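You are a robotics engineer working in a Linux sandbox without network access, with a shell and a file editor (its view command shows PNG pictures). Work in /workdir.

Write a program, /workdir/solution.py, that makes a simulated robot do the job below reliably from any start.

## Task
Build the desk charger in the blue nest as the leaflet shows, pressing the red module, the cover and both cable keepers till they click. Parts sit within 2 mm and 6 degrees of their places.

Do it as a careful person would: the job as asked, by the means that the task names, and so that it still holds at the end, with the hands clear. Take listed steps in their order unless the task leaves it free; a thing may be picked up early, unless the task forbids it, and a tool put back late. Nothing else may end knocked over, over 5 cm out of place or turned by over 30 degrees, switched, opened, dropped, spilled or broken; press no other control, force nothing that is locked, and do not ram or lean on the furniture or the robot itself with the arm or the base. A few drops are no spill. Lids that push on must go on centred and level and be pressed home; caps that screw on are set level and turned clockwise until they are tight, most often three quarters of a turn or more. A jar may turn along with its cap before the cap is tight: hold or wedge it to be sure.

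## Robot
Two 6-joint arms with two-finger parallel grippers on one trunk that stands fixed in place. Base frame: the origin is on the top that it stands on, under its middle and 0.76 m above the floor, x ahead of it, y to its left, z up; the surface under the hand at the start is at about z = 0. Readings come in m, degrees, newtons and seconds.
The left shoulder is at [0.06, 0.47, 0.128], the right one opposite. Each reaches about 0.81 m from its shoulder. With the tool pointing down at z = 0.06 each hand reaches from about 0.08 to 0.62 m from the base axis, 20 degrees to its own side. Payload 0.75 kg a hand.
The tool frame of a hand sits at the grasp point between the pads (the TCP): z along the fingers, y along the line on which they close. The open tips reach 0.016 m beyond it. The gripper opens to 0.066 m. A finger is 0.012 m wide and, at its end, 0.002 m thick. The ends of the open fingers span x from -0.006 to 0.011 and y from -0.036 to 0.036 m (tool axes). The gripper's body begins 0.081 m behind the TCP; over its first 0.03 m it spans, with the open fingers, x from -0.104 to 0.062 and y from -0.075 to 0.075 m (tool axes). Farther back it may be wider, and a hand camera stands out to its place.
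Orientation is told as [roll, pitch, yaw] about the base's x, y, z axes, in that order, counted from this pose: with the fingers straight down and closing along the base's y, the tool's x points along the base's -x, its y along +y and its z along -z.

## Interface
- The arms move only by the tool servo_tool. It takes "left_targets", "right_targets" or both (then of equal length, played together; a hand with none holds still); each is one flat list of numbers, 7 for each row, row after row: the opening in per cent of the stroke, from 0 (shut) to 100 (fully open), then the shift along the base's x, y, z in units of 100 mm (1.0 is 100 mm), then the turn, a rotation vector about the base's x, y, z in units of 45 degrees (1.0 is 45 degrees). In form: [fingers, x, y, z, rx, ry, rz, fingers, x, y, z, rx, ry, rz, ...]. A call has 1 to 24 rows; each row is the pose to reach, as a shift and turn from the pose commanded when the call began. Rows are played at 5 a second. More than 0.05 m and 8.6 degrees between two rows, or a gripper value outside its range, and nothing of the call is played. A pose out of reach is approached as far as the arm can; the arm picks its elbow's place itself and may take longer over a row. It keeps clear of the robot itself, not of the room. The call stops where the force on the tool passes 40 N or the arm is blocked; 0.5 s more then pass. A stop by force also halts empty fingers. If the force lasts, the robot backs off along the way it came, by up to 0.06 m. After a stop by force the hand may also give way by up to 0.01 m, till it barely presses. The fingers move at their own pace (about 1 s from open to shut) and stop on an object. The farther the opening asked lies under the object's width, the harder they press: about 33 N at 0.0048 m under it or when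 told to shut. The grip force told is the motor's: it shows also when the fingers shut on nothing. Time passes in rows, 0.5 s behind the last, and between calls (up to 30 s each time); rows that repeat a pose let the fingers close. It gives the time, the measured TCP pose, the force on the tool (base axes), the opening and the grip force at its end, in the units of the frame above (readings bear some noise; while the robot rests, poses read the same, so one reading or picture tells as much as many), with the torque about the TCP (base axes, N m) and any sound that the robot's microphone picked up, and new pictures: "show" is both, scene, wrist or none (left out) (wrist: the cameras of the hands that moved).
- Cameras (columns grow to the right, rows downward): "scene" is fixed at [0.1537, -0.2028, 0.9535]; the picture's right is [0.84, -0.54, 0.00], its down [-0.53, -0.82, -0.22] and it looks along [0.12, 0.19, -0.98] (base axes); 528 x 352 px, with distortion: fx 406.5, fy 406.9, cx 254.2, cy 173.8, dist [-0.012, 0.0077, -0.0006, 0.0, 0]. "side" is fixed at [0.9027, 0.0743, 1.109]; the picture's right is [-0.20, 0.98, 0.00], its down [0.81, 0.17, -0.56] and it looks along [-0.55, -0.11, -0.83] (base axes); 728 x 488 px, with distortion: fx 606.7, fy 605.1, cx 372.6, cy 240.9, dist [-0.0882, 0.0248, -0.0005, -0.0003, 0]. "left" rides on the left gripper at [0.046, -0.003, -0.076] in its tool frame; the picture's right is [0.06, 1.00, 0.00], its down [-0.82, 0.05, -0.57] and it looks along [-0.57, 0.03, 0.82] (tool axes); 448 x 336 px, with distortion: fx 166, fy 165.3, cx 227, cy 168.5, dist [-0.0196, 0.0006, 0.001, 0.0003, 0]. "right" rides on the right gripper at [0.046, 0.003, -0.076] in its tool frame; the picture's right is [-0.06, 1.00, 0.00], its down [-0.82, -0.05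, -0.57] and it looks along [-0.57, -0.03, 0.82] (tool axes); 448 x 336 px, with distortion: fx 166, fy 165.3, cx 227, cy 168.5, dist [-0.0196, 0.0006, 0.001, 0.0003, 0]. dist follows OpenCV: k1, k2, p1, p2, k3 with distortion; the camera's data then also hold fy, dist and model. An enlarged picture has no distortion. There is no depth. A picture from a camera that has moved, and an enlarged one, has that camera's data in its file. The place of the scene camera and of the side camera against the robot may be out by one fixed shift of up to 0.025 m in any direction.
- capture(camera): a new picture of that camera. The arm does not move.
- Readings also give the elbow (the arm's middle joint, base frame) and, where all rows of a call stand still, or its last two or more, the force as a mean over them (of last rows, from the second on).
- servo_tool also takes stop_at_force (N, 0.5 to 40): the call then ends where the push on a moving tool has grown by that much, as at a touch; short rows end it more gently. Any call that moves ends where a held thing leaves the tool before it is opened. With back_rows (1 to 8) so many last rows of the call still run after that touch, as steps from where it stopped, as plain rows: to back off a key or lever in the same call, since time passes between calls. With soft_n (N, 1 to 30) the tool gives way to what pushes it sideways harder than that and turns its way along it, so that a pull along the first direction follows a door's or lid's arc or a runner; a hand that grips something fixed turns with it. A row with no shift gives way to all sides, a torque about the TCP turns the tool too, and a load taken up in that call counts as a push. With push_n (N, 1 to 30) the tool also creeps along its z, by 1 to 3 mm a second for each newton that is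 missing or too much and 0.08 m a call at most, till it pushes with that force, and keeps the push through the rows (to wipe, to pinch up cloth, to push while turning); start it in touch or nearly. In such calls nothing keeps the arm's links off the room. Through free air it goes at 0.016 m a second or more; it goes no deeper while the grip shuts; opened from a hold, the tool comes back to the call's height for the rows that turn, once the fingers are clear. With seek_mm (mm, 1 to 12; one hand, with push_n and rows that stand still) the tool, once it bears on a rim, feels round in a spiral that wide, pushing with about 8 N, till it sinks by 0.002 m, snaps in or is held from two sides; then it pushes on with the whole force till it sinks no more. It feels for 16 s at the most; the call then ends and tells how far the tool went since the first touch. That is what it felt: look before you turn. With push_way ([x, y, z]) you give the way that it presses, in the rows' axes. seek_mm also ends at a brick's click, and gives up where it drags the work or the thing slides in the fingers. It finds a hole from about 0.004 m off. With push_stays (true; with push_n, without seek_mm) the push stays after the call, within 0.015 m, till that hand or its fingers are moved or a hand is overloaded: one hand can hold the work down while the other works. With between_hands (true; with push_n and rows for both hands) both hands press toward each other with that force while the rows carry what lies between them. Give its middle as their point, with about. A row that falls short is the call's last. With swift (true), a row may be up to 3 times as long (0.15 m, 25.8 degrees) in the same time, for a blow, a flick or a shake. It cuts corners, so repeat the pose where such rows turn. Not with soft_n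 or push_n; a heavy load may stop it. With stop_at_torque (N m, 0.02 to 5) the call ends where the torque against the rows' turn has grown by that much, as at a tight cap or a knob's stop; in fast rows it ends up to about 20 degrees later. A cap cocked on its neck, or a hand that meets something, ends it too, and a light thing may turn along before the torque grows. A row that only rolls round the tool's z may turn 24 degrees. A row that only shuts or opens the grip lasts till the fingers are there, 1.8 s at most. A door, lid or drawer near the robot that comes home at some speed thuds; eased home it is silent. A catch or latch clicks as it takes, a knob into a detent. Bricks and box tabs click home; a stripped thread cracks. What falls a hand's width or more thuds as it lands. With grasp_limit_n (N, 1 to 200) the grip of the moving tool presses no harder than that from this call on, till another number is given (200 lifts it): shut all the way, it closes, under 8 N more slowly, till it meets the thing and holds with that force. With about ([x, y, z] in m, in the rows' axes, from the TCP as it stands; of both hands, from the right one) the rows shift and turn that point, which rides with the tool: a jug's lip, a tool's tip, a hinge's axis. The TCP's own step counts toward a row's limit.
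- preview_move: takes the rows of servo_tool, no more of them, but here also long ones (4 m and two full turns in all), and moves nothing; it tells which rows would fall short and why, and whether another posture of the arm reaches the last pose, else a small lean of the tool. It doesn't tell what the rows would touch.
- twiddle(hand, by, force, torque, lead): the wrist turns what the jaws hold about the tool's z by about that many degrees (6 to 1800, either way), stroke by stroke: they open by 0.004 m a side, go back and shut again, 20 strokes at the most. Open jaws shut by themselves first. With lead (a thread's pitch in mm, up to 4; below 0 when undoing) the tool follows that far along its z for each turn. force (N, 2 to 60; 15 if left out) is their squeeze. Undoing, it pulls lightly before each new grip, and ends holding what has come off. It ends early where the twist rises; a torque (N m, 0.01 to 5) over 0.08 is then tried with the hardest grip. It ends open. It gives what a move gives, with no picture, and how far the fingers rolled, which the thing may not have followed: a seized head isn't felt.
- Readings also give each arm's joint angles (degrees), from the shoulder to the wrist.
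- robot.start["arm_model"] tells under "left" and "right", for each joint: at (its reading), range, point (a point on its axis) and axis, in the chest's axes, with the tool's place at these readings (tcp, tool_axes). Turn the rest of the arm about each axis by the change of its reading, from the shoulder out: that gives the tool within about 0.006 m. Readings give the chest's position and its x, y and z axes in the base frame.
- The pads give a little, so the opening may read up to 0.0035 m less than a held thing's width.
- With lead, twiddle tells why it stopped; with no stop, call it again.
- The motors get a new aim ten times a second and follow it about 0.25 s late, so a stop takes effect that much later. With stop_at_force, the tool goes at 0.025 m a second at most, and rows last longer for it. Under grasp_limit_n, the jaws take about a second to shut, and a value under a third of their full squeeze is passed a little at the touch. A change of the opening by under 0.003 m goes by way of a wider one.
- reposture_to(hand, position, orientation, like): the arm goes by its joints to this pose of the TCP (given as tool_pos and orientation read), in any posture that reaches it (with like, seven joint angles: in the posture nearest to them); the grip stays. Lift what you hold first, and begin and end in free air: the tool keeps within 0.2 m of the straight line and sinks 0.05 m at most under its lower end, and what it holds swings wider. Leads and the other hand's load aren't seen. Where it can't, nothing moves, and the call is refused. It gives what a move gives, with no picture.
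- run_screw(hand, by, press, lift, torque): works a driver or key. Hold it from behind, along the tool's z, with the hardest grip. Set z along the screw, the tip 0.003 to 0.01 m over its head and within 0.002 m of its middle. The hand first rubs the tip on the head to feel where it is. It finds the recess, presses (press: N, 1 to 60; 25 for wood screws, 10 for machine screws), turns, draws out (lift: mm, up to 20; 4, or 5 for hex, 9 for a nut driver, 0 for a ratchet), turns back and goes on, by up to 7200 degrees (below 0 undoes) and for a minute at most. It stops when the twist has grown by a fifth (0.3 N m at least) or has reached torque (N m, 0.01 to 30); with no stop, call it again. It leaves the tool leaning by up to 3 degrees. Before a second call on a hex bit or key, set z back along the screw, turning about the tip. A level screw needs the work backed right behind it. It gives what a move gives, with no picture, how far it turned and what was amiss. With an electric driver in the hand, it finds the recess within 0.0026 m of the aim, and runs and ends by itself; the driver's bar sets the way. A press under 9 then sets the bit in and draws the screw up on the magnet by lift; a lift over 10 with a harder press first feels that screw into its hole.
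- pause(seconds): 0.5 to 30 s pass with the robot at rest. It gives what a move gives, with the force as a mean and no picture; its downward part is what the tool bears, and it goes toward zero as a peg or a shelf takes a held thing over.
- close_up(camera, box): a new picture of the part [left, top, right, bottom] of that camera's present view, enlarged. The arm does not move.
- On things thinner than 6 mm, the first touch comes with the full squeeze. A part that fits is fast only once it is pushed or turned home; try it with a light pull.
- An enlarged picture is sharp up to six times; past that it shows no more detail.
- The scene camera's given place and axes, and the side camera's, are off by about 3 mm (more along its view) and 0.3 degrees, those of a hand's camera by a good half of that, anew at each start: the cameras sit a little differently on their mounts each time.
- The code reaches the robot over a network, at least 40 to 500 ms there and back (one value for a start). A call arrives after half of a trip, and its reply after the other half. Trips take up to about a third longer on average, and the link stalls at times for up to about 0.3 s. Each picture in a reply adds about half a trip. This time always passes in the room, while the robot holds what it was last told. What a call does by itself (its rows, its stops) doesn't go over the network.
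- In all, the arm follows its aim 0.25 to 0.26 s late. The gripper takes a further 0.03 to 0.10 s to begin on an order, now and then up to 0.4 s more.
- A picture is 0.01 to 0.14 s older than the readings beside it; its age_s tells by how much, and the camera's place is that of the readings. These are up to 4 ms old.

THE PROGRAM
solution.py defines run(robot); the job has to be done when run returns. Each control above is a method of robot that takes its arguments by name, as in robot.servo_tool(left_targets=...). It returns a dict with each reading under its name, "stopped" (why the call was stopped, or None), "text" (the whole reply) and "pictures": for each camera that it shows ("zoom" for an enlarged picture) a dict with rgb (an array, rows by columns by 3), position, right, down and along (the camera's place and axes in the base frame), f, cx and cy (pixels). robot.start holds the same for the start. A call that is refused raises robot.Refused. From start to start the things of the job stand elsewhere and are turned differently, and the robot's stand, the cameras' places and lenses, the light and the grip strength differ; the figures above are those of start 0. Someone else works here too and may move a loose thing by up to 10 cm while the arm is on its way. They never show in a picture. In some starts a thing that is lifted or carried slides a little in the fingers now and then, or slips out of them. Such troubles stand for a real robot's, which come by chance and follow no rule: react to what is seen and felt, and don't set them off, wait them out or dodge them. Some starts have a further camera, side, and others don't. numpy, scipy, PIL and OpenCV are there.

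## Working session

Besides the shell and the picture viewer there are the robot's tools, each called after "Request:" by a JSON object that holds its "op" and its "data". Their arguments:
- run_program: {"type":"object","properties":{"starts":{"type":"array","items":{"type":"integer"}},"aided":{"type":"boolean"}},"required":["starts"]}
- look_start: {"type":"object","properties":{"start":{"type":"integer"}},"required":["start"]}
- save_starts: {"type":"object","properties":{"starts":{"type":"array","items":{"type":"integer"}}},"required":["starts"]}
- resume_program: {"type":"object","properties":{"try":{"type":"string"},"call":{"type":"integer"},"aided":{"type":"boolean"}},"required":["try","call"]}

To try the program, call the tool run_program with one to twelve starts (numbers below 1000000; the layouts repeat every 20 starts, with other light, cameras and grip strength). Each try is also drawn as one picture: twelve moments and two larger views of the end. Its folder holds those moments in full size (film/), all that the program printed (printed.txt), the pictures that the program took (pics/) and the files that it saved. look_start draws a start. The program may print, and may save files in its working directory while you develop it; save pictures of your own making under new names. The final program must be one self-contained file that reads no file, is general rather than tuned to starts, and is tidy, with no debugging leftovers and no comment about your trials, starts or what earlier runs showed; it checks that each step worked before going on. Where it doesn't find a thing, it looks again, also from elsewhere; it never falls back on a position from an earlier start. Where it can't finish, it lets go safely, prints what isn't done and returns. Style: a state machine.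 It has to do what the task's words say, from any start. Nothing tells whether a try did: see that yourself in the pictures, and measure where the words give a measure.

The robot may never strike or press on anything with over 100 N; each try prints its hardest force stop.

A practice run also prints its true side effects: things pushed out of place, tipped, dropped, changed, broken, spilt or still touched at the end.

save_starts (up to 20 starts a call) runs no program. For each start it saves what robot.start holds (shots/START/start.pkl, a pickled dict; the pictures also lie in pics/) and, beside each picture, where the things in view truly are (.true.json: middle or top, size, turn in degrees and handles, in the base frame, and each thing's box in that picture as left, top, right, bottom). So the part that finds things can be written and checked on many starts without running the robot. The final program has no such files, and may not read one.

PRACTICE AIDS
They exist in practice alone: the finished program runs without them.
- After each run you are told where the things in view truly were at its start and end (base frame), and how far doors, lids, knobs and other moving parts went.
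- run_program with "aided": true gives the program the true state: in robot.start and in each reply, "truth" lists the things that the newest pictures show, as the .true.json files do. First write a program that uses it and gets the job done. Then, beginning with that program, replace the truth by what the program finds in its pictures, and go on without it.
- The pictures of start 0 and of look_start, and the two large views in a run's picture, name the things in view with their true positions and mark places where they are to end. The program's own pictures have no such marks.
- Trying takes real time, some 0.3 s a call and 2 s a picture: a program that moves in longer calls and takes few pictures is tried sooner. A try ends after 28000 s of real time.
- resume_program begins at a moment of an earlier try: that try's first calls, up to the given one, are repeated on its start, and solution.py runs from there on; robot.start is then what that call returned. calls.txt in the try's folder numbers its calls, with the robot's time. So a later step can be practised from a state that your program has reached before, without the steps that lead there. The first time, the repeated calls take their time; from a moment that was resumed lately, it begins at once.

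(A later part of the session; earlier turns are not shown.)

```bash
cd /workdir; cat src/j_bench.py
```

```text
# ---------------------------------------------------------------- moving and looking

def spread(mm, degrees):
    return np.array([mm] * 3 + [degrees] * 3, float)


def sliding(mm, degrees):
    """The spread of a thing that stays on its level."""
    return np.array([mm, mm, 0.05 * mm, 0.05 * degrees, 0.05 * degrees, degrees])


def raised(T, height):
    return shift(0, 0, height) @ T


ANY, CLUTTER_TOP = 1e3, 45
WORK_AREA = box((70, 590), (-420, 400), (0,), None).points


class Bench:
    """The robot, and the things on the table as far as they are known."""

    def __init__(self, robot):
        self.robot, self.belief = Link(robot), Belief()
        self.arms = [Arm(self.robot, side) for side in ('left', 'right')]
        for arm in self.arms:
            self.belief.admit(arm, arm.SPREAD)
            self.belief.admit(arm.camera, spread(1.6, 0.2))
        pictures = robot.start['pictures']
        self.overheads = [Camera(name, pictures[name], camera_pose(pictures[name])) for name in ('scene', 'side') if name in pictures]
        for camera in self.overheads:
            self.belief.admit(camera, spread(15, 0.3))
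        self.tray, self.nest = Thing(TRAY, np.eye(4)), Thing(NEST, np.eye(4))
        self.parts, self.missing = [], [Thing(step.kind, np.eye(4)) for step in STEPS]
        self.fitted, self.refuted = {}, []
        self.unexplained, self.clutter = None, np.zeros(Room.SHAPE, np.float32)

    def room(self, without=None):
        return Room(self.tray, [t for t in [self.nest] + self.parts if t is not without and not t.holder], self.clutter)

    def work(self):
        """The nest and what is fitted in it."""
        return [self.nest, *self.fitted.values()]

    def loose(self):
        return [part for part in self.parts if part not in self.work() and not part.holder]

    def go(self, goal):
        """Takes the working arm's tool to a pose in free air."""
        self.travel(self.arm, self.arm.aim(goal))

    def travel(self, arm, joints):
        load = [apply(t.local, t.kind.model.point[::7]) for t in self.parts if t.holder is arm]
        arm.follow(route(arm, joints, self.room(), *load))

    def park(self, arm):
        if abs(arm.joints[0]) < 140:
            self.travel(arm, arm.folded(150))

    def use(self, arm):
        """Makes this the working arm; the other one gets out of the way."""
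        for other in self.arms:
            if other is not arm:
                self.park(other)
        self.arm = arm
        if not arm.calibrated:
            self.calibrate()

    def nearest_arm(self, point):
        """The arm to look at a point with; the working one if it is near enough."""
        return min(self.arms, key=lambda arm: np.linalg.norm((point - arm.shoulder)[:2]) - 70 * (arm is self.arm))

    def picture(self, point, field):
        arm = self.arm
        picture = arm.camera.close_up(self.robot, point, field)
        arm.note(camera_pose(picture) @ inv(arm.mount))
        self.belief.age(arm)
        return View(picture, arm.camera.pose, arm.camera)

    def view_of(self, point, distance, field, earlier=()):
        """Goes where the hand's camera sees the point, from another side than in the earlier views, and looks."""
        rays = [unit(point - view.camera[:3, 3]) for view in earlier]
        room = self.room()
        for farther in (0, 30, 70):
            tool = vantage(self.arm, point, distance + farther, room, rays)
            if tool is not None:
                self.arm.opening = Arm.STROKE
                self.go(tool)
                return self.picture(point, field)
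        raise Trouble('there is no place to look from')

    def shade(self, view, thing):
        """Tells the view where its camera is, and what may stand before the thing."""
        view.refresh()
        eye, middle, arm = view.camera[:3, 3], thing.middle, view.source.holder
        view.blockers = [(f.kind.model, f.pose) for f in arm.fingers()] if arm and thing.kind not in FINGERS.values() else []
        for other in [self.tray, self.nest] + self.parts:
            share = np.clip((other.middle - eye) @ (middle - eye) / ((middle - eye) @ (middle - eye)), 0, 1)
            distance = np.linalg.norm(eye + share * (middle - eye) - other.middle)
            if other is not thing and distance < (other.kind.model.size + thing.kind.model.size) / 2:
                view.blockers.append((other.kind.model, other.pose))

    def track(self, view, thing, slack=None, need=0.4, along=()):
        """Corrects the belief by a view of a thing, and tells if it was seen.

        It may have moved by about the slack, and then the things in along have moved with it.
        """
        belief, camera, model = self.belief, view.source, thing.kind.model
        need *= thing.kind.contrast
        self.shade(view, thing)

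        def sighted(*slack):
            T, support, info = belief.sight(view, camera, thing, *slack)
            return support, T, tempered(info, model, T, view.camera[:3, 3])

        def merit(support, T, info):
            return support - 0.06 - 0.01 * belief.surprise(thing, camera, T, info, slack) ** 2

        found = sighted()
        if slack is not None:
            wider = sighted(slack)
            if merit(*wider) > found[0]:
                found = wider
        support, T, info = found
        if support < need:
            return False
        if belief.surprise(thing, camera, T, info) > 4.5:
            if slack is None:
                return False
            firm = 4 * np.linalg.inv(belief.doubt(thing, camera, spread(0.05, 0.05)))
            unmoved = fit(model, thing.pose, [view], (1.6, 1.0), (thing.pose, firm))[1]
            if unmoved > merit(*found):
                return unmoved >= need
            belief.loosen(list(dict.fromkeys([thing, *along])), slack)
        belief.relate(thing, camera, T, info)
        return True

    def showing(self, view, thing):
        """The length of the thing's edges that the view shows."""
        self.shade(view, thing)
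        contour = Contour(view, thing.kind.model, thing.pose)
        if len(contour.index) <= 5:
            return 0.0
        contour.lay(thing.pose)
        return contour.length

    def track_work(self, view):
        """Corrects the belief about the nest and the large parts in it, and tells if they were seen."""
        lengths = {thing: self.showing(view, thing) for thing in self.work() if thing.kind.model.size > 60}
        seen = False
        for thing in sorted(lengths, key=lengths.get, reverse=True):
            if lengths[thing] > 90 and not (thing.kind is BOARD and 'top cover' in self.fitted):
                slack = sliding(2, 1.5) if not seen and lengths[thing] > 0.6 * max(lengths.values()) else None
                seen |= (seen or slack is not None) and self.track(view, thing, slack, along=self.work())
        return seen

    def adopt(self, thing, views, sightings):
        """Starts the belief about a thing afresh from its sightings in the latest views."""
        model = thing.kind.model
        thing.local = sightings[-1].T
        self.belief.admit(thing, spread(30, 10))
        for view, seen in zip(views, sightings):
            T, _, info = fit(model, seen.T, [view], (1.0,), (seen.T, np.diag(1 / spread(1, 2) ** 2)))
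            info = tempered(info + np.diag(1 / spread(5, 5) ** 2), model, T, view.camera[:3, 3])
            if view is not views[-1]:
                info = np.linalg.solve(np.eye(6) + info @ np.diag(spread(1.2, 0.5) ** 2), info)
            self.belief.relate(thing, view.source, view.source.pose @ inv(views[-1].camera) @ T, info)
        self.ground(thing)

    def ground(self, thing, tolerance=(3.0, 9.0)):
        """Takes in that a thing lies flat on the table, if it seems to."""
        kind, T = thing.kind, thing.pose
        up = max((twin[:3, :3] @ axis for twin in kind.twins for axis in kind.rests), key=lambda axis: T[2, :3] @ axis)
        if kind is GUIDE and abs(up[2]) < 0.5:
            up = unit(T[2, :3] * (1, 1, 0))
        flat = kind.resting(aligning(T[:3, :3] @ up, Z) @ T[:3, :3], thing.middle, 0)
        miss = gap(flat, T)
        if abs(miss[2]) < tolerance[0] and np.linalg.norm(miss[3:]) < tolerance[1]:
            tilt = 0.03 if kind in (NEST, TRAY) else 2.0 if kind is GUIDE and up[2] > 0.5 else 0.7
            self.belief.assume(thing, WORLD, flat, (ANY, ANY, 0.15, tilt, tilt, ANY))

    def balance(self, view):
        """Learns a camera's colour cast from the grey tray, and returns the view without it."""
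        self.shade(view, self.tray)
        top = apply(self.tray.pose, TRAY.model.skin[TRAY.model.skin_normal[:, 2] > 0.9][::20])
        pixels = view.project(top[view.free(top)])[0]
        if len(pixels) < 50:
            return view
        grey = np.median(view.sample(view.rgb, pixels[None])[0], axis=0)
        change = np.clip((0.985, 1, 1.015) * grey[1:2] / grey, 0.9, 1.1).astype(np.float32)
        view.source.gain = view.source.gain * change
        return View(dict(view.picture, rgb=view.picture['rgb'] * change), view.camera, view.source)

    def calibrate(self):
        """Learns the working arm's errors from views of the nest, the tray and its own fingers."""
        arm, views = self.arm, []
        self.find_nest()
        for finger in arm.fingers():
            views = views or [self.picture(apply(arm.pose, (0, 0, -4)), 76)]
            self.track(views[0], finger, need=0.3)
        for _ in range(3):
            views.append(self.view_of(self.nest.middle, 175, 175, views[1:]))
            if not self.track(views[-1], self.nest, need=0.35):
                self.find_nest()
        view = self.view_of(self.tray.middle, 270, 400)
        self.track(view, self.tray, need=0.3)
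        self.balance(view)
        arm.calibrated = True

    def find_nest(self, view=None, reach=125):
        """Finds the nest, by default with the hand's camera, and with it what is fitted in it."""
        nest, belief = self.nest, self.belief
        view = view or self.view_of(nest.middle, 250, 330)
        self.shade(view, nest)
        others = [blocker for blocker in view.blockers if blocker[0] not in [part.kind.model for part in self.work()]]

        def judged(T):
            view.blockers = others + [(part.kind.model, T @ inv(nest.pose) @ part.pose) for part in self.fitted.values()]
            T, _, info = fit(NEST.model, T, [view], (4, 2.5, 1.6, 1.0), (T, np.diag(1 / spread(5, 2) ** 2)))
            return Sighting(view, NEST.model, T), info

        view.blockers = others
        firmness = (0, 0, 1, 99, 99, 0) if view.source in self.overheads else (0,) * 6
        poses = [s.T for s in recognise(view, NEST, nest.middle, reach, None, firmness)[:3]] + [nest.pose]
        best, info = max((judged(twin_near(NEST, T, nest.pose)) for T in poses), key=lambda rival: rival[0].score)
        if best.support < 0.4 or best.colour < 0.6:
            raise Trouble('the nest is not where it was')
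        info = tempered(info, NEST.model, best.T, view.camera[:3, 3])
        if belief.surprise(nest, view.source, best.T, info) > 4.5:
            moved = best.T @ inv(nest.pose)
            for thing in self.work():
                thing.local = moved @ thing.local
            belief.loosen(self.work(), spread(30, 10))
            self.shake_work()
        belief.relate(nest, view.source, best.T, info)
        self.ground(nest, (40, 15))

    def shake_work(self):
        """Allows that the fitted parts have moved within their play."""
        for first in range(1, min(len(self.work()), 3)):
            self.belief.loosen(self.work()[first:], sliding(0.3, 0.3))

    def locate(self, part, place, reach):
        """Looks at a place from two sides or more, and tells whether the part lies there."""
        kind, model = part.kind, part.kind.model
        room, views, rivals = self.room(without=part), [], []
        for count in range(1, 5):
            part.local = shift(*(place - part.middle)) @ part.local
            views.append(self.view_of(place, 125 + 0.45 * model.size, 1.1 * model.size + 2 * reach, views))
            self.shade(views[-1], part)
            fresh = [seen.T for seen in recognise(views[-1], kind, place, reach, room)]
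            rivals = weighed(views, kind, fresh[:3] + [rival[-1].T for _, rival in rivals] + fresh[3:])
            merit, best = rivals[0] if rivals else (0, [])
            need = max([0.42] + [0.72 * seen.support for seen in best])
            good = [(view, seen) for view, seen in zip(views, best)
                    if seen.support > need and seen.colour > 0.55 and not room.buries(model, seen.T)]
            if not good or good[-1][0] is not views[-1]:
                if count - len(good) > 1:
                    return False
                continue
            place, reach = apply(best[-1].T, model.middle), 7
            if count == 4 or len(good) > 1 and (len(rivals) < 2 or merit - rivals[1][0] > 0.15):
                self.adopt(part, *zip(*good))
                return True
        return False

    def find_fixtures(self, view):
        """Finds the tray and the nest in a top view."""
        for fixture in (self.tray, self.nest):
            kind = fixture.kind
            view.refresh()
            rivals = [recognise(view.crop(place, kind.model.size + 110), kind, place, 25, None, (0, 0, 0, 99, 99, 0))[0]
                      for place in likely_places(view, kind, 2)]
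            best = max(rivals, key=lambda rival: rival.score, default=None)
            if best is None or best.support < 0.35:
                raise Trouble('the tray or the nest is not in sight')
            fixture.local = best.T
            self.belief.admit(fixture, spread(30, 10))
            self.belief.assume(fixture, view.source, best.T, (1.5, 1.5, 4, 0.3, 0.3, 0.3))
            self.ground(fixture, (60, 15))

    def overview(self, number):
        """A top view: first from each fixed camera, then from a hand over each part of the table; at last None."""
        if number < len(self.overheads):
            for arm in self.arms:
                self.park(arm)
            view = self.overheads[number].panorama(self.robot, WORK_AREA, 1.5)
            self.track(view, self.tray, need=0.3)
            return self.balance(view)
        for x, y in list(itertools.product((480, 350, 220), (-180, 0, 180)))[number - len(self.overheads):]:
            place = np.array([x, self.tray.middle[1] + y, 0])
            self.use(self.nearest_arm(place))
            view = self.view_of(place, 270, 280)
            return top_view([view.picture], view.source, place + box(120, 130, (0,), None).points, 1.5)
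        return None

    def lose(self, part):
        self.parts.remove(part)
        self.missing.append(part)

    def refute(self, part):
        """Takes in that the part is not where it seemed to be."""
        self.refuted.append((part.kind, part.middle))
        self.lose(part)

    def judge(self, view, part):
        """How well a view bears out that a part lies near where it is believed to be."""
        self.shade(view, part)
        near = view.crop(part.middle, part.kind.model.size + 30)
        return Sighting(near, part.kind.model, self.belief.sight(near, view.source, part, sliding(1, 2))[0])

    def scan(self, view):
        """Checks the loose parts that a top view shows, and looks in it for the missing ones."""
        view.refresh()
        for part in self.loose():
            seen = self.judge(view, part)
            if seen.share > 0.7 and (seen.support < 0.3 or seen.colour < 0.4):
                self.lose(part)
        spots = view.on_level(np.moveaxis(np.indices(view.shape[::-1])[::-1], 0, -1), 0)
        strange = foreign(view, self.tray) & (self.room().fence(spots) > 0)
        for thing in [self.nest] + self.parts:
            strange &= ~silhouette(view, apply(thing.pose, thing.kind.model.hull), 3)
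        for large in (True, False, False):
            kinds = dict.fromkeys(part.kind for part in self.missing if (part.kind.model.size > 60) == large)
            offers = [offer for kind in kinds for offer in self.offers(view, kind, strange)]
            for _, kind, T in sorted(offers, key=lambda offer: -offer[0]):
                part = next((part for part in self.missing if part.kind is kind), None)
                hull = apply(T, kind.model.hull)
                if part and not any(self.overlap(other, apply(T, kind.model.middle), kind) for other in self.parts):
                    self.enter(part, T, view.source)
                    strange &= ~silhouette(view, hull, 3)
        if view.source in self.overheads:
            self.unexplained = view, strange
        self.map_clutter()

    def map_clutter(self):
        """Works out how high unknown things may stand, from the patches that nothing explains in the last top view."""
        view, strange = self.unexplained
        view.refresh()
        for part in self.loose():
            strange &= ~silhouette(view, apply(part.pose, part.kind.model.hull), 3)
        patches = cv2.morphologyEx(strange.astype(np.uint8), cv2.MORPH_OPEN, np.ones((7, 7)))
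        labels = cv2.connectedComponents(patches)[1]
        bulky = np.isin(labels, labels[cv2.erode(patches, np.ones((15, 15))) > 0]).astype(np.uint8)
        cells = np.float32([(0, 0), (500, 0), (0, 500)])
        self.clutter = np.zeros(Room.SHAPE, np.float32)
        for height in range(3, CLUTTER_TOP + 1, 3):
            pixels = view.project(np.c_[cells[:, ::-1] + Room.CORNER + 0.5, [height] * 3])[0]
            warp = cv2.getAffineTransform(np.float32(pixels), cells)
            self.clutter[cv2.warpAffine(bulky, warp, Room.SHAPE[::-1]) > 0] = height

    @staticmethod
    def overlap(thing, middle, kind):
        model, local = thing.kind.model, apply(inv(thing.pose), middle)
        return np.linalg.norm(local - np.clip(local, model.low, model.high)) < 0.16 * kind.model.size

    def enter(self, part, T, camera):
        part.local = T
        self.belief.admit(part, spread(30, 10))
        self.belief.assume(part, camera, T, spread(1.5, 4))
        self.missing.remove(part)
        self.parts.append(part)

    def offers(self, view, kind, strange):
        """Scores, with kind and pose, for where a missing part may be among the strange pixels of a top view."""
        size, room, offers = kind.model.size, self.room(), []
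        for place in likely_places(view, kind, 7, strange if size < 60 else None):
            self.shade(view, Thing(kind, shift(*(place - kind.model.middle))))
            doubts = sum(other is kind and np.linalg.norm((spot - place)[:2]) < 20 for other, spot in self.refuted)
            for seen in recognise(view.crop(place, size + 40), kind, place, 10, room, (0, 0, 1, 0.2, 0.2, 0))[:2]:
                inner, near, far = (silhouette(view, apply(seen.T, kind.model.hull), margin) for margin in (-1, 2, 8))
                if seen.support > 0.3 and seen.colour > 0.5:
                    alone = strange[inner].mean() - 1.5 * strange[far & ~near].mean()
                    offers.append((seen.score + 0.4 * alone - 0.25 * doubts, kind, seen.T))
            if len(distinct(kind, [T for score, _, T in offers if score > 0.65], 2)) >= sum(part.kind is kind for part in self.missing):
                break
        return offers
```

```bash
cd /workdir; cat dev/harness.py dev/x4.py dev/lg.sh; cat src/c_parts.py
```

```text
# ================= development harness (not part of the final program)
import pickle, os, sys, time, io, json, traceback
from PIL import Image
np.set_printoptions(precision=2, suppress=True, linewidth=200)

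LOGF = open('log.txt', 'w', buffering=1)
def log(*a): print(*a, file=LOGF)
_print = print
def print(*a, **k):
    _print(*a, **k)
    if 'file' not in k: _print('>>', *a, file=LOGF)
KINDS = {k: v for k, v in globals().items() if isinstance(v, Kind)}; KINDS.update(FP=FINGERS[1], FM=FINGERS[-1])
KNAME = {id(v): k for k, v in KINDS.items()}
def nm(t): return KNAME.get(id(t.kind), 'cam')
class Counted:
    def __init__(s, r): s.r, s.n, s.start, s.Refused, s.truth, s.pics, s.clock = r, 0, r.start, r.Refused, {}, 0, 0; s.see(r.start)
    def see(s, rep):
        s.clock = rep.get('clock', s.clock); s.last = rep
        names = {t['name'] for t in rep.get('truth', [])}
        for n in names: s.truth[n] = [t for t in rep['truth'] if t['name'] == n]
    def __getattr__(s, k):
        f = getattr(s.r, k)
        def g(**kw):
            rep = f(**kw); s.n += 1; s.see(rep)
            if rep.get('stopped'): log('   STOPPED', s.n, rep['stopped'])
            snd = {k: v for k, v in rep.items() if 'sound' in k or 'hear' in k}
            if snd: log('   SOUND', s.n, snd)
            return rep
        return g
def overlay(view, thing, T, ok):
    if not hasattr(view, 'im'): return
    c = Contour(view, thing.kind.model, T, 1500)
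    if len(c.index) > 5:
        c.lay(T); c.search(4)
        for p, v in zip(c.pixels, c.support()):
            x, y = int(round(p[0])), int(round(p[1]))
            if 0 <= x < view.im.shape[1] and 0 <= y < view.im.shape[0]: view.im[y, x] = ((0, 255, 255) if v > 0.35 else (255, 0, 255)) if ok else (255, 0, 0)
    Image.fromarray(view.im).save(view.name + 'o.png')
def wrap(cls, name):
    def deco(f):
        old = getattr(cls, name)
        def new(*a, **k): return f(old, *a, **k)
        new.__name__ = name
        setattr(cls, name, new)
    return deco
os.makedirs('v', exist_ok=True)
@wrap(Camera, 'close_up')
def _(old, cam, *a):
    p = old(cam, *a); ROBOT.pic = p; return p
@wrap(Bench, 'picture')
def _(old, b, point, field):
    v = old(b, point, field); v.name = 'v/%04d' % ROBOT.n; v.im = np.clip(ROBOT.pic['rgb'], 0, 255).astype(np.uint8); Image.fromarray(v.im).save(v.name + '.png')
    with open(v.name + '.pkl', 'wb') as f:
        pickle.dump(dict(f=v.f, centre=v.centre, camera=v.camera, tool=b.arm.pose, width=b.arm.width, side=b.arm.side, q=b.arm.joints,
                         things=[(nm(t), t.pose, bool(t.holder), t in b.fitted.values()) for t in [b.tray, b.nest] + b.parts], truth=ROBOT.last.get('truth')), f)
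    return v
SEEN = []
@wrap(Belief, 'sight')
def _(old, *a, **k):
    r = old(*a, **k); SEEN.append(r); return r
@wrap(Belief, 'surprise')
def _(old, *a):
    r = old(*a); Belief.last = r; return r
@wrap(Bench, 'track')
def _(old, b, view, thing, *a, **k):
    SEEN.clear(); Belief.last = -1
    before = thing.pose
    ok = old(b, view, thing, *a, **k)
    T = max(SEEN, key=lambda r: r[1])[0]
    log('   track', getattr(view, 'name', 'v/top')[2:], nm(thing), 'OK' if ok else 'NO', 'sup', np.array([r[1] for r in SEEN]), 'inn', gap(T, before), 'z %.1f' % Belief.last)
    overlay(view, thing, T, ok)
    return ok
@wrap(Bench, 'adopt')
def _(old, b, thing, views, seen):
    old(b, thing, views, seen); T = thing.pose; overlay(views[-1], thing, seen[-1].T, True)
    log('   adopt', views[-1].name[2:], nm(thing), thing.middle, 'yaw %.1f tilt %.1f' % (yaw_of(T), tilt_of(T)), 'sup', np.array([s.support for s in seen]), 'z', np.array([apply(s.T, thing.kind.model.middle)[2] for s in seen]))
@wrap(Arm, 'follow')
def _(old, arm, way, free=True, *a, **k):
    q0 = arm.joints; r = old(arm, way, free, *a, **k)
    log('     mv', ROBOT.n, arm.side[0], 'free' if free else 'cont', 'to', arm.pose[:3, 3], 'miss', gap(arm.pose, arm.true_pose(np.array(way[-1])))[:3], 'F', arm.force, 'w %.1f' % arm.width)
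    if not r: MOVES.write(json.dumps([arm.side, list(q0), list(way[-1]), list(arm.joints), list(arm.inverse(arm.command)), list(arm.friction), len(way), free, list(arm.force), list(ROBOT.last[arm.side + '_ft_torque'])]) + '\n')
    return r
MOVES = open('moves.txt', 'w', buffering=1)
Job_misfit = Job.misfit
@wrap(Job, 'misfit')
def _(old, job, *a):
    r = old(job, *a); log('   misfit', r); return r
@wrap(Job, 'choose')
def _(old, job):
    r = old(job); p = job.plan
    if r.__name__ != 'pick': return r
    log('   plan %.2f' % p.cost, p.arm.side, 'w', p.width, 'final' if p.final else 'stage', 'lean %.0f/%.0f' % (180 - tilt_of(job.part.pose @ p.grip), 180 - tilt_of(p.goal @ p.grip)), 'tip', apply(p.grip, TIP), 'goal', p.goal[:3, 3])
    return r
@wrap(Camera, 'panorama')
def _(old, cam, *a):
    v = old(cam, *a); ROBOT.pano = 'v/%04d' % ROBOT.n; Image.fromarray(np.clip(v.picture['rgb'], 0, 255).astype(np.uint8)).save(ROBOT.pano + 'p.jpg', quality=92); return v
@wrap(Bench, 'enter')
def _(old, b, part, T, cam):
    old(b, part, T, cam); log('   enter', nm(part), part.middle.round(0), 'yaw %.0f tilt %.0f' % (yaw_of(T), tilt_of(T)))
@wrap(Bench, 'lose')
def _(old, b, part):
    old(b, part); log('   lose', nm(part), part.middle.round(0))
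@wrap(Bench, 'find_nest')
def _(old, b, *a):
    T = b.nest.pose; old(b, *a); log('   nest', b.nest.middle, 'moved', gap(b.nest.pose, T))
@wrap(Arm, 'bear_down')
def _(old, arm, p, f):
    r = old(arm, p, f); log('   bear', f, arm.pose[:3, 3], 'F', arm.force); return r
def run(robot):
    global ROBOT
    ROBOT = Counted(robot)
    t0 = time.time()
    def spy(name):
        old = getattr(Job, name)
        def new(job):
            log('STATE', ROBOT.n, job.step.name, name, 't=%.0f real=%.0f' % (ROBOT.clock, time.time() - t0))
            if len(job.bench.fitted) >= CONFIG.get('until', 99) or time.time() - t0 > CONFIG.get('limit', 3000): return None
            return old(job)
        new.__name__ = name
        setattr(Job, name, new)
    for name in STATES: spy(name)
    for k in sorted(map(int, str(CONFIG.get('skip', '')).replace('_', ' ').split()), reverse=True): del STEPS[k]
    job = Job(ROBOT)
    try: job.run()
    except Exception as e: log(traceback.format_exc()); print('CRASH', repr(e)[:150])
    print('END done', len(job.bench.fitted), 'calls', ROBOT.n, 't=%.0f real=%.0f cpu=%.0f' % (ROBOT.clock, time.time() - t0, time.process_time()))
STATES = 'survey find choose pick carry put_down align insert press check accept recover review finish give_up search inspect'.split()

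_insert = Job.insert
def insert(job):
    if job.step.kind is not COVER or getattr(job, 'tried', False): return _insert(job)
    job.tried = True
    bench, arm, step = job.bench, job.bench.arm, job.step
    dice = np.random.default_rng(int(arm.joints[0] * 1000) % 1000)
    clicks = bench.robot.clicks
    def at(d, h, x=0, y=0, yaw=0): return job.tool_for(job.seat() @ shift(d[0] + x, d[1] + y, h) @ turn(Z, d[2] + yaw))
    def state():
        m = Job_misfit(job); return '(%.1f %.1f %.1f | %.1f %.1f %.1f F%.0f)' % (*m, arm.force[2])
    def wiggle(d, h, xs, ys, yaws):
        arm.follow(arm.aim(np.array([at(d, h, x, y, w) for x, y, w in zip(xs, ys, yaws)])), False, True)
    radial = unit((arm.pose[:3, 3] - arm.shoulder) * (1, 1, 0))
    log('TRIAL setup long axis . radial %.2f' % abs(job.seat()[:3, 0] @ radial), 'lean %.0f' % (180 - tilt_of(arm.pose)))
    for trial in range(13):
        d = dice.standard_normal(3) * (0.5, 0.5, 0.3)
        arm.glide(at(d, step.sink + 2.5), 2, free=False)
        arm.settle(at(d, step.sink + 2.5), (0.6, 0.6, 1.5), 1)
        arm.glide(at(d, 3.1), 1, free=False)
        out = [state()]
        mode = trial % 2 if trial < 12 else 2
        k = np.arange(1, 19)
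        if mode == 0:
            for n in range(3):
                if Job_misfit(job)[2] < 4.3 and n: break
                xs = np.interp(k, (0, 5, 14, 18), (0, 1, -1, 0)) * (0, 2, -2.5)[n]
                wiggle(d, (3.1, 2.8, 2.5)[n], xs, 0 * k, 3 * np.sin(k * np.pi / 3)); out.append(state())
        elif mode == 1:
            for n in range(3):
                if Job_misfit(job)[2] < 4.3 and n: break
                r = (2, 3, 4)[n] * np.minimum(1, np.minimum(k, 18 - k) / 3)
                wiggle(d, (3.1, 2.8, 2.5)[n], r * np.cos(k * np.pi / 4.5), r * np.sin(k * np.pi / 4.5), 3 * np.sin(k * np.pi / 3)); out.append(state())
        else:
            arm.play([arm.command] * 3, push_n=10, seek_mm=3, push_way=[0, 0, -1]); out.append(state())
            log('TRIAL seek text', [l for l in ROBOT.last['text'].split('\n') if 'left_' not in l and 'right_' not in l][:4])
            arm.command = arm.reading
        if bench.robot.clicks > clicks:
            log('TRIAL', trial, 'mode', mode, 'd', d, *out, 'SNAP')
            job.clicked.add(job.part); job.let_go(SEAT_SPARE); arm.anchor(); return job.check
        bench.belief.loosen([job.part], np.array([0.2, 0.1, 0.4, 0.5, 1.5, 0.5])); bench.shake_work()
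        job.look_at_seat(40)
        log('TRIAL', trial, 'mode', mode, 'd', d, *out, 'seen', state())
        arm.glide(job.tool_for(raised(job.seat(), step.sink + 5)), 2, free=False)
        if mode == 2: arm.glide(raised(arm.pose, 10), free=False); arm.anchor()
        if trial % 4 == 3 or mode == 2:
            arm.glide(raised(arm.pose, 12), 3, free=False); job.align()
        else: job.look_at_seat(40)
    return job.insert
Job.insert = insert
#!/bin/bash
# lg.sh run from_call lines
awk -v n=$2 '/^STATE/ && $2>=n {c=1} c' /workdir/runs/$1/log.txt | grep -v "^left\|^right\|^chest" | sed -E 's/ +/ /g; s/\[ /[/g; s/ \]/]/g' | cut -c1-${4:-130} | head -${3:-40}


# ---------------------------------------------------------------- the things of the job

SIDES = (-1, 1)
NEST_FLOOR, TRAY_TOP = 16.0, 12.0


def nest_solids():
    pocket = outline(56.6, 29.5, 4.9)
    return [box(80, 45, (0, 12.3), 'steel', fillet=0.4), box(68.45, 39.35, (12.3, 21), 'navy', 4.1, fillet=0.4),
            loft([(pocket, NEST_FLOOR), (pocket, 21)], None), loft([(pocket, 17.6), (outline(58.2, 31.2, 4.9), 21)], None)]


def tray_solids():
    return [box(175, 100, (0, TRAY_TOP), 'steel', 8, fillet=0.5)]


def housing_solids():
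    solids = [box(56, 29, (0, 20), 'white', 4.65, fillet=0.5), box(53.1, 26.1, (6.3, 20), None, 2.3),
              box(39.3, 26.1, (3.2, 6.3), None), box((-56, -53.1), 11.05, (6.3, 20), None)]
    for s in SIDES:
        solids += [box((53.1, 56), (4.55 * s, 21.55 * s), (6.3, 20), None), box(34.85, (15.85 * s, 22.25 * s), (3.2, 6.3), 'white')]
    return solids + [lathe(31.1 * s, -18, [(1.95, 6.3), (1.95, 10.9), (0.55, 14.8)], 'white', 12) for s in SIDES]


def board_solids():
    holes = [(-31, -18, 2.4), (31, -18, 2.4), (27, 4, 2.4), (-1, -10, 1.45), (-1, 10, 1.45)]
    chips = [(-16, 18, 3, 1.5, 'black'), (21, -12, 2, 2, 'black'), (-18, -18, 2.5, 2, 'black'),
             (12, 18, 0.85, 1.5, 'gold'), (29, -9, 0.8, 1.5, 'gold'), (-10, -18, 0.8, 1.5, 'gold')]
    solids = [box(36, 23, (0, 1.6), 'green', 2.1)]
    solids += [box((x - a, x + a), (y - a, y + a), (0, 1.6), None) for x, y, a in holes]
    solids += [box((x - a, x + a), (y - b, y + b), (1.6, 2.2), colour) for x, y, a, b, colour in chips]
    solids += [box((-28.9, -13.1), (5.4 * s, 10.9 * s), (1.6, 20.85), 'yellow', fillet=1) for s in SIDES]
    solids += [box((-31.85, -10.15), 5.4, (1.6, 21.25), 'black'), box((9.5, 16.5), 11.95, (1.6, 6.55), 'black'),
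               box((11.62, 14.38), 9.55, (1.6, 6.55), None)]
    for x in (-31, 22, 31):
        solids += [lathe(x, 18, [(3.3, 1.6), (3.3, 12.5)], 'black', 16, fillet=0.5),
                   lathe(x, 18, [(2.9, 12.2), (2.9, 12.5)], 'metal', 16, paint=True)]
    return solids


def guide_solids():
    return [lathe(0, 0, [(6, 3.9), (6, 26)], 'mint', 24, fillet=0.4), lathe(0, 0, [(0.65, 0), (1.85, 2.7), (1.85, 3.9)], 'mint pin', 12),
            lathe(0, 0, [(2.5, 26), (2.5, 27.6), (0.85, 32)], 'mint tip', 12)]


def cooler_solids():
    fins = [box((1.35 * s, 5 * s), (y - 0.73, y + 0.73), (4, 26), 'metal') for s in SIDES for y in np.linspace(-14.27, 14.27, 7)]
    return [box(1.35, 15, (4, 26), 'metal')] + fins + [lathe(0, 10 * s, [(0.2, 0), (1, 2.3), (1, 4)], 'metal pin', 10) for s in SIDES]


def module_solids():
    return [box(2.95, 13, (18.1, 22), 'red', fillet=0.4), box(0.8, 13, (4.5, 18.1), 'red'), box(0.8, 9.1, (0, 4.5), 'gold')] + [
        box((0.8 * s, 2.7 * s), 8, (4.7, 16.8), 'black') for s in SIDES]


def block_solids(colour, half):
    return [box((-9.05, 3.92), half, (0, 21), colour, fillet=0.3), box((3.92, 7.7), half - 2.37, (0, 21), colour),
            box((7.7, 9.05), half, (0, 21), colour, fillet=0.3)] + [
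        box((-8.2, -4.47), (3.17 * s, 4.95 * s), (20.7, 21), 'gold pad', paint=True) for s in SIDES]


def cover_solids():
    solids = [box(56, 29, (2.6, 18), 'white', 4.9, fillet=0.6), box(53.6, 26.6, (0, 16), None, 2.7), box(40, 25.8, (0, 16), 'white'),
              box((-56, -53.6), 10.9, (0, 11), None), box((23.7, 30.4), (0.65, 7.35), (16, 18), None)]
    solids += [box((53.6, 56), (4.6 * s, 21.4 * s), (0, 11), None) for s in SIDES]
    return solids + [box((x - 2.7, x + 2.7), 5.25, (16, 18), None) for x in (-32, -8)]


def keeper_solids():
    return [box(7, 13, (2.95, 16), 'grey', 3.05, fillet=0.3), box(2.25, 4.9, (0, 2.95), 'grey peg', fillet=0.4),
            box(7, 0.96, (12, 16), None), loft([(circle(0, 12, 2.5, 14), x) for x in (-7, 7)], None, axis=0)]


def finger_solids(s):
    return [loft([(outline((-2.2, 7.9), (0.1 * s, 1.7 * s)), 16), (outline((-21.3, 17.9), (5.4 * s, 24.7 * s)), -36)], 'black')]


class Kind:
    """What is known about one sort of thing, in its own frame; z is up when it is fitted.

    rests: its axes that may point up when it lies loose.
    stands: those on which it may be put down on the way.
    turns: how many times it looks the same in a full turn about z.
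    faces: for each axis along which the fingers may close, the width and the flat
        patches (u0, u1, v0, v1) in the two other axes.
    anchors: the points that the fingers may aim at.
    waist: the height about which it looks much the same when turned over.
    contrast: how well its edges show where the light is poor.
    """

    def __init__(self, solids, spacing, cell, rests=(Z,), stands=(Z,), turns=1, faces=None, anchors=(), waist=None, contrast=1.0):
        self.solids, self.spacing, self.cell = solids, spacing, cell
        self.rests, self.stands, self.faces, self.anchors, self.contrast = rests, stands, faces, anchors, contrast
        self.twins = np.array([turn(Z, 360 * k / turns) for k in range(turns)])
        self.flips = [] if waist is None else [shift(0, 0, 2 * waist) @ turn(axis, 180) for axis in (X, Y)[:1 + (turns == 1)]]

    def model(self):
        return Model(self.solids, self.spacing, self.cell)

    def resting(self, R, place, floor):
        """The pose that has this rotation, its middle over the place and its lowest point on the floor."""
        middle = R @ self.model.middle
        return pose(R, (place[0] - middle[0], place[1] - middle[1], floor - (self.model.hull @ R[2]).min()))


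def block_kind(colour, half):
    sides = (Z, X, -X, Y, -Y, -Z)
    return Kind(block_solids(colour, half), 1.0, 0.4, sides, sides, anchors=[(0, 0, 10.5)], waist=10.5,
                faces={0: (18.1, [(-half, half, 0, 21)]), 1: (2 * half, [(-9, 4, 0, 21), (7.7, 9, 0, 21)]), 2: (21, [(-9, 9, -half, half)])})


NEST = Kind(nest_solids(), 2.5, 0.7, turns=2)
TRAY = Kind(tray_solids(), 3.0, 2.0, turns=2)
FINGERS = {s: Kind(finger_solids(s), 1.2, 0.7) for s in SIDES}
HOUSING = Kind(housing_solids(), 2.0, 0.6, faces={1: (58, [(-50, 50, 0, 20)])}, anchors=[(0, 0, 10)])
BOARD = Kind(board_solids(), 1.5, 0.5, anchors=[(-21, 0, 11)],
             faces={0: (21.7, [(-5.4, 5.4, 2, 21)]), 1: (21.8, [(-28.5, -13.5, 2, 20.5)])})
GUIDE = Kind(guide_solids(), 1.0, 0.4, (Z, X), (X,), 24, {1: (12, [(-4, 4, 4, 26)])}, [(0, 0, 17)], 15, 0.55)
COOLER = Kind(cooler_solids(), 1.2, 0.3, (X, Z, Y, -Z), (X, Y, -Z), 2,
              {0: (10, [(-15, 15, 4, 26)]), 1: (30, [(-5, 5, 4, 26)]), 2: (22, [(-5, 5, -8, 8)])}, [(0, 0, 15)], 15)
MODULE = Kind(module_solids(), 1.0, 0.3, (X, Z, -Z), (X,), 2,
              {1: (26, [(-3, 3, 18, 22), (-1, 1, 4.5, 18)])}, [(0, 0, 15), (0, 0, 18)])
INLET, ORANGE_PORT, BLUE_PORT = block_kind('black', 13), block_kind('orange', 10.5), block_kind('blue', 10.5)
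COVER = Kind(cover_solids(), 2.0, 0.6, faces={1: (58, [(-50, 50, 3, 18)])}, anchors=[(0, 0, 10)])
KEEPER = Kind(keeper_solids(), 1.0, 0.4, (Z, X, Y, -Z), (Z, X, Y, -Z), 2,
              {0: (14, [(-10, 10, 3, 16)]), 1: (26, [(-4.5, 4.5, 3, 16)])}, [(0, 0, 9.5)], 9.5)
SHELLS = (HOUSING, COVER)

# The leaflet's steps. seat is the part's pose in its base and sink how far it goes down after it
# first meets the base. press is the spot, in its own frame, that is pushed till it clicks, and
# proud how high over its seat it may stand before that.
Step = collections.namedtuple('Step', 'name kind base seat sink press proud', defaults=[None, 0.0])
STEPS = [
    Step('lower housing', HOUSING, 'nest', shift(0, 0, NEST_FLOOR), 4.6),
    Step('main board', BOARD, 'lower housing', shift(0, 0, 6.7), 8.3),
    Step('light guide', GUIDE, 'main board', shift(27, 4, -2.3), 3.9),
    Step('cooling block', COOLER, 'main board', shift(-1, 0, -2.4), 4),
    Step('red module', MODULE, 'main board', shift(13, 0, 2), 4.5, (0, 0, 22), 4.0),
    Step('mains inlet', INLET, 'lower housing', shift(-48.6, 0, 6.8) @ turn(Z, 180), 13.2),
    Step('orange port block', ORANGE_PORT, 'lower housing', shift(48.6, -13.1, 6.8), 13.2),
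    Step('blue port block', BLUE_PORT, 'lower housing', shift(48.6, 13.1, 6.8), 13.2),
    Step('top cover', COVER, 'lower housing', shift(0, 0, 17.8), 6.6, (5, 0, 18), 4.0),
    Step('first cable keeper', KEEPER, 'top cover', shift(-8, 0, 15.05), 2.95, (0, 0, 16), 2.4),
    Step('second cable keeper', KEEPER, 'top cover', shift(-32, 0, 15.05), 2.95, (0, 0, 16), 2.4),
]
```

```bash
cd /workdir; for r in 140 158; do echo == $r; grep -E "^>>|plan |adopt" runs/026_start$r/log.txt | sed -E 's/ +/ /g; s/\[ /[/g' | cut -c1-150 | head -70; done
```

```text
== 140
 adopt 0045 HOUSING [459.31 161.1 21.1 ] yaw 179.6 tilt 22.8 sup [0.76 0.78] z [21.12 21.18]
 plan 16.83 left w 58 final lean 23/0 tip [0. -0. 8.5] goal [191.27 -72.54 15.96]
>> lower housing: something is in the way of the fingers
 adopt 0074 HOUSING [460.12 161.22 21.64] yaw 179.9 tilt 22.9 sup [0.79 0.77] z [21.19 21.81]
 plan 11.94 left w 58 final lean 27/15 tip [-3.67 -0. 12.12] goal [191.28 -72.64 15.96]
 adopt 0109 INLET [254.87 151.47 10.49] yaw -70.1 tilt 0.4 sup [0.65 0.69] z [9.76 10.13]
 plan 0.00 left w 18.1 final lean 0/0 tip [0. 0. 4.5] goal [179.31 -25.66 22.9 ]
 adopt 0146 ORANGE_PORT [362.23 69.17 22.92] yaw 162.3 tilt 0.2 sup [0.78 0.8 ] z [23.01 22.87]
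 plan 1.22 right w 18.1 final lean 15/15 tip [-0. -0.39 9.05] goal [190.71 -122.57 22.74]
 adopt 0191 BLUE_PORT [518.5 -61.22 9.07] yaw 82.7 tilt 90.0 sup [0.79 0.8 0.62] z [9.71 10.11 9.71]
 plan 16.09 right w 21.0 stage lean 15/15 tip [-2.9 -0.78 10.5 ] goal [140.91 -224.75 9.05]
 adopt 0218 BLUE_PORT [149.08 -229.89 9. ] yaw -33.9 tilt 90.3 sup [0.72 0.71 0.77 0.72] z [8.49 9.62 9.58 8.27]
 plan 3.25 right w 21.0 stage lean 45/45 tip [1.06 -0. 9.44] goal [150. -240. -0.]
 adopt 0239 BLUE_PORT [150.37 -240.36 10.51] yaw -59.7 tilt 179.9 sup [0.77 0.77] z [11.58 10.34]
 plan 6.35 right w 21.0 stage lean 45/45 tip [1.06 0. 11.56] goal [159.09 -245.25 9.05]
 adopt 0264 BLUE_PORT [150.55 -240.66 9.1 ] yaw -14.5 tilt 89.9 sup [0.73 0.74 0.76 0.73] z [9.96 9.04 9.78 9.74]
 plan 3.24 right w 21.0 stage lean 45/45 tip [1.06 0. 9.44] goal [150. -240. 0.]
 adopt 0288 BLUE_PORT [150.71 -239.07 10.49] yaw -59.9 tilt 179.9 sup [0.78 0.73] z [11.23 9.84]
 plan 6.36 right w 21.0 stage lean 45/45 tip [1.06 -0. 11.56] goal [159.09 -245.25 9.05]
 adopt 0313 BLUE_PORT [150.89 -241.16 9.08] yaw -21.1 tilt 89.9 sup [0.75 0.74 0.76 0.72] z [9.84 8.68 9.49 9.6 ]
 plan 3.24 right w 21.0 stage lean 45/45 tip [1.06 -0. 9.44] goal [150. -240. 0.]
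 adopt 0334 BLUE_PORT [150.63 -239.63 10.49] yaw -59.6 tilt 179.9 sup [0.77 0.77] z [11.29 9.94]
 plan 6.36 right w 21.0 stage lean 45/45 tip [1.06 -0. 11.56] goal [159.09 -245.25 9.05]
 adopt 0359 BLUE_PORT [150.3 -240.72 9.09] yaw -20.9 tilt 89.9 sup [0.74 0.75 0.74 0.72] z [9.56 8.57 9.43 9.63]
 plan 3.24 right w 21.0 stage lean 45/45 tip [1.06 0. 9.44] goal [150. -240. 0.]
 adopt 0380 BLUE_PORT [150.43 -239.05 10.5 ] yaw -59.5 tilt 179.9 sup [0.77 0.74] z [11.32 9.98]
 plan 6.35 right w 21.0 stage lean 45/45 tip [1.06 0. 11.56] goal [159.09 -245.25 9.05]
 adopt 0404 BLUE_PORT [151.89 -239.4 9.08] yaw -11.7 tilt 89.9 sup [0.74 0.76 0.76 0.74] z [9.61 8.43 9.53 9.43]
 plan 3.24 right w 21.0 stage lean 45/45 tip [1.06 -0. 9.44] goal [150. -240. 0.]
 adopt 0425 BLUE_PORT [150.62 -239.08 10.49] yaw -59.9 tilt 179.9 sup [0.78 0.75] z [11.14 9.87]
 plan 6.34 right w 21.0 stage lean 45/45 tip [1.06 0. 11.56] goal [159.09 -245.25 9.05]
 adopt 0452 BLUE_PORT [149.77 -240.51 9.07] yaw -25.0 tilt 89.9 sup [0.73 0.74 0.77 0.73] z [9.62 8.43 9.32 9.33]
 plan 3.24 right w 21.0 stage lean 45/45 tip [1.06 -0. 9.44] goal [150. -240. 0.]
 adopt 0475 BLUE_PORT [150.88 -239.62 10.5 ] yaw -59.6 tilt 179.9 sup [0.77 0.76] z [11.04 10.1 ]
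 plan 6.35 right w 21.0 stage lean 45/45 tip [1.06 0. 11.56] goal [159.09 -245.25 9.05]
 adopt 0501 BLUE_PORT [151.01 -239.6 9.08] yaw -23.2 tilt 89.9 sup [0.73 0.75 0.75 0.72] z [9.69 8.28 9.11 9.42]
 plan 3.24 right w 21.0 stage lean 45/45 tip [1.06 -0. 9.44] goal [150. -240. 0.]
 adopt 0522 BLUE_PORT [150.75 -238.42 10.5 ] yaw -59.7 tilt 179.9 sup [0.77 0.74] z [11.34 9.94]
>> Not fitted: blue port block, top cover, first cable keeper, second cable keeper
>> END done 3 calls 524 t=1110 real=1550 cpu=204
== 158
 adopt 0033 HOUSING [457.32 185.97 21.38] yaw -89.9 tilt 0.3 sup [0.81 0.76] z [20.18 21.66]
 plan 0.23 left w 58 final lean 0/0 tip [-0. 0. 8.5] goal [179.42 55.86 15.95]
 adopt 0071 INLET [330.34 -11.74 23.88] yaw -27.8 tilt 0.4 sup [0.83 0.83] z [23.24 24.03]
 plan 0.00 left w 18.1 final lean 0/0 tip [0. 0. 4.5] goal [135.8 38.46 22.76]
 adopt 0146 ORANGE_PORT [282.52 -122.86 9.02] yaw -150.9 tilt 90.2 sup [0.83 0.8 0.7 0.7 ] z [9.2 9.16 10.23 8.99]
 plan 3.93 left w 21.0 stage lean 45/45 tip [1.06 0. 9.44] goal [210. -150. 0.]
 adopt 0171 ORANGE_PORT [207.93 -152.58 10.5 ] yaw -30.6 tilt 179.8 sup [0.78 0.86] z [9.66 10.82]
 plan 6.57 right w 21.0 stage lean 45/45 tip [1.06 -0. 11.56] goal [199.5 -150. 9.05]
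 adopt 0199 ORANGE_PORT [210.99 -150.64 9.05] yaw 144.2 tilt 90.0 sup [0.84 0.73 0.75 0.8 ] z [8.88 8.91 9.22 9.64]
 plan 3.37 right w 21.0 stage lean 45/45 tip [1.06 -0. 9.44] goal [200. -150. 0.]
 adopt 0221 ORANGE_PORT [200.51 -148.85 10.49] yaw 0.4 tilt 0.1 sup [0.74 0.89] z [8.88 10.76]
 plan 0.29 right w 18.1 final lean 0/1 tip [0. 0. 6.] goal [229.92 61.89 22.88]
 adopt 0261 BLUE_PORT [389.73 270.91 9.04] yaw 83.6 tilt 90.2 sup [0.77 0.69] z [9.8 9.77]
 plan 3.31 left w 21.0 stage lean 45/45 tip [-1.06 0. 11.56] goal [150. 260. -0.]
 adopt 0285 BLUE_PORT [150.65 260.46 10.52] yaw 29.5 tilt 179.8 sup [0.67 0.8 ] z [10.24 11.17]
 plan 6.40 left w 21.0 stage lean 45/45 tip [1.06 -0. 11.56] goal [140.91 254.75 9.05]
 adopt 0309 BLUE_PORT [149.69 258.89 9.07] yaw 135.3 tilt 90.0 sup [0.73 0.69 0.72 0.7 ] z [8.32 9.24 9.86 9.56]
 plan 3.29 left w 21.0 stage lean 45/45 tip [1.06 -0. 9.44] goal [150. 260. 0.]
 adopt 0330 BLUE_PORT [150.32 258.73 10.51] yaw 29.1 tilt 179.8 sup [0.7 0.81] z [10.15 11.26]
 plan 6.40 left w 21.0 stage lean 45/45 tip [1.06 -0. 11.56] goal [140.91 254.75 9.05]
 adopt 0355 BLUE_PORT [149.85 258.42 9.06] yaw 132.6 tilt 90.0 sup [0.73 0.7 0.72 0.69] z [8.02 8.92 9.79 9.49]
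 plan 3.29 left w 21.0 stage lean 45/45 tip [1.06 0. 9.44] goal [150. 260. -0.]
 adopt 0376 BLUE_PORT [151.31 260.89 10.51] yaw 29.2 tilt 179.9 sup [0.68 0.81] z [10. 11.05]
 plan 6.39 left w 21.0 stage lean 45/45 tip [1.06 -0. 11.56] goal [140.91 254.75 9.05]
 adopt 0401 BLUE_PORT [149.73 258.3 9.06] yaw 128.2 tilt 90.0 sup [0.72 0.69 0.71 0.7 ] z [8.13 8.8 9.42 9.42]
 plan 3.29 left w 21.0 stage lean 45/45 tip [1.06 0. 9.44] goal [150. 260. -0.]
 adopt 0422 BLUE_PORT [151.52 259.92 10.5 ] yaw 29.2 tilt 179.8 sup [0.68 0.8 ] z [9.93 10.77]
 plan 6.39 left w 21.0 stage lean 45/45 tip [1.06 0. 11.56] goal [140.91 254.75 9.05]
 adopt 0446 BLUE_PORT [149.52 257.7 9.03] yaw 95.9 tilt 90.1 sup [0.73 0.7 0.7 0.73] z [7.98 8.9 9.75 8.58]
 plan 3.29 left w 21.0 stage lean 45/45 tip [1.06 -0. 9.44] goal [150. 260. 0.]
 adopt 0468 BLUE_PORT [150.62 260.02 10.51] yaw 29.7 tilt 179.8 sup [0.67 0.81] z [9.7 11.01]
 plan 6.41 left w 21.0 stage lean 45/45 tip [1.06 -0. 11.56] goal [140.91 254.75 9.05]
 adopt 0492 BLUE_PORT [149.86 258.78 9.06] yaw 120.9 tilt 90.0 sup [0.73 0.7 0.72 0.71] z [8.16 8.97 9.79 9.47]
 plan 3.29 left w 21.0 stage lean 45/45 tip [1.06 0. 9.44] goal [150. 260. -0.]
 adopt 0514 BLUE_PORT [150.53 260.19 10.51] yaw 29.2 tilt 179.8 sup [0.7 0.82] z [10.07 10.89]
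 plan 6.39 left w 21.0 stage lean 45/45 tip [1.06 -0. 11.56] goal [140.91 254.75 9.05]
 adopt 0539 BLUE_PORT [150.32 259.03 9.05] yaw 111.9 tilt 90.0 sup [0.73 0.7 0.72 0.7 ] z [7.96 9.01 9.48 9.47]
 plan 3.29 left w 21.0 stage lean 45/45 tip [1.06 0. 9.44] goal [150. 260. -0.]
 adopt 0562 BLUE_PORT [150.12 259.73 10.51] yaw 29.5 tilt 179.8 sup [0.68 0.81] z [10.27 10.94]
 plan 6.41 left w 21.0 stage lean 45/45 tip [1.06 -0. 11.56] goal [140.91 254.75 9.05]
 adopt 0587 BLUE_PORT [149.99 259.22 9.06] yaw 125.8 tilt 90.0 sup [0.73 0.69 0.71 0.71] z [8.25 9.25 9.5 9.42]
>> Not fitted: blue port block, top cover, first cable keeper, second cable keeper
>> END done 3 calls 589 t=1286 real=1737 cpu=228
```

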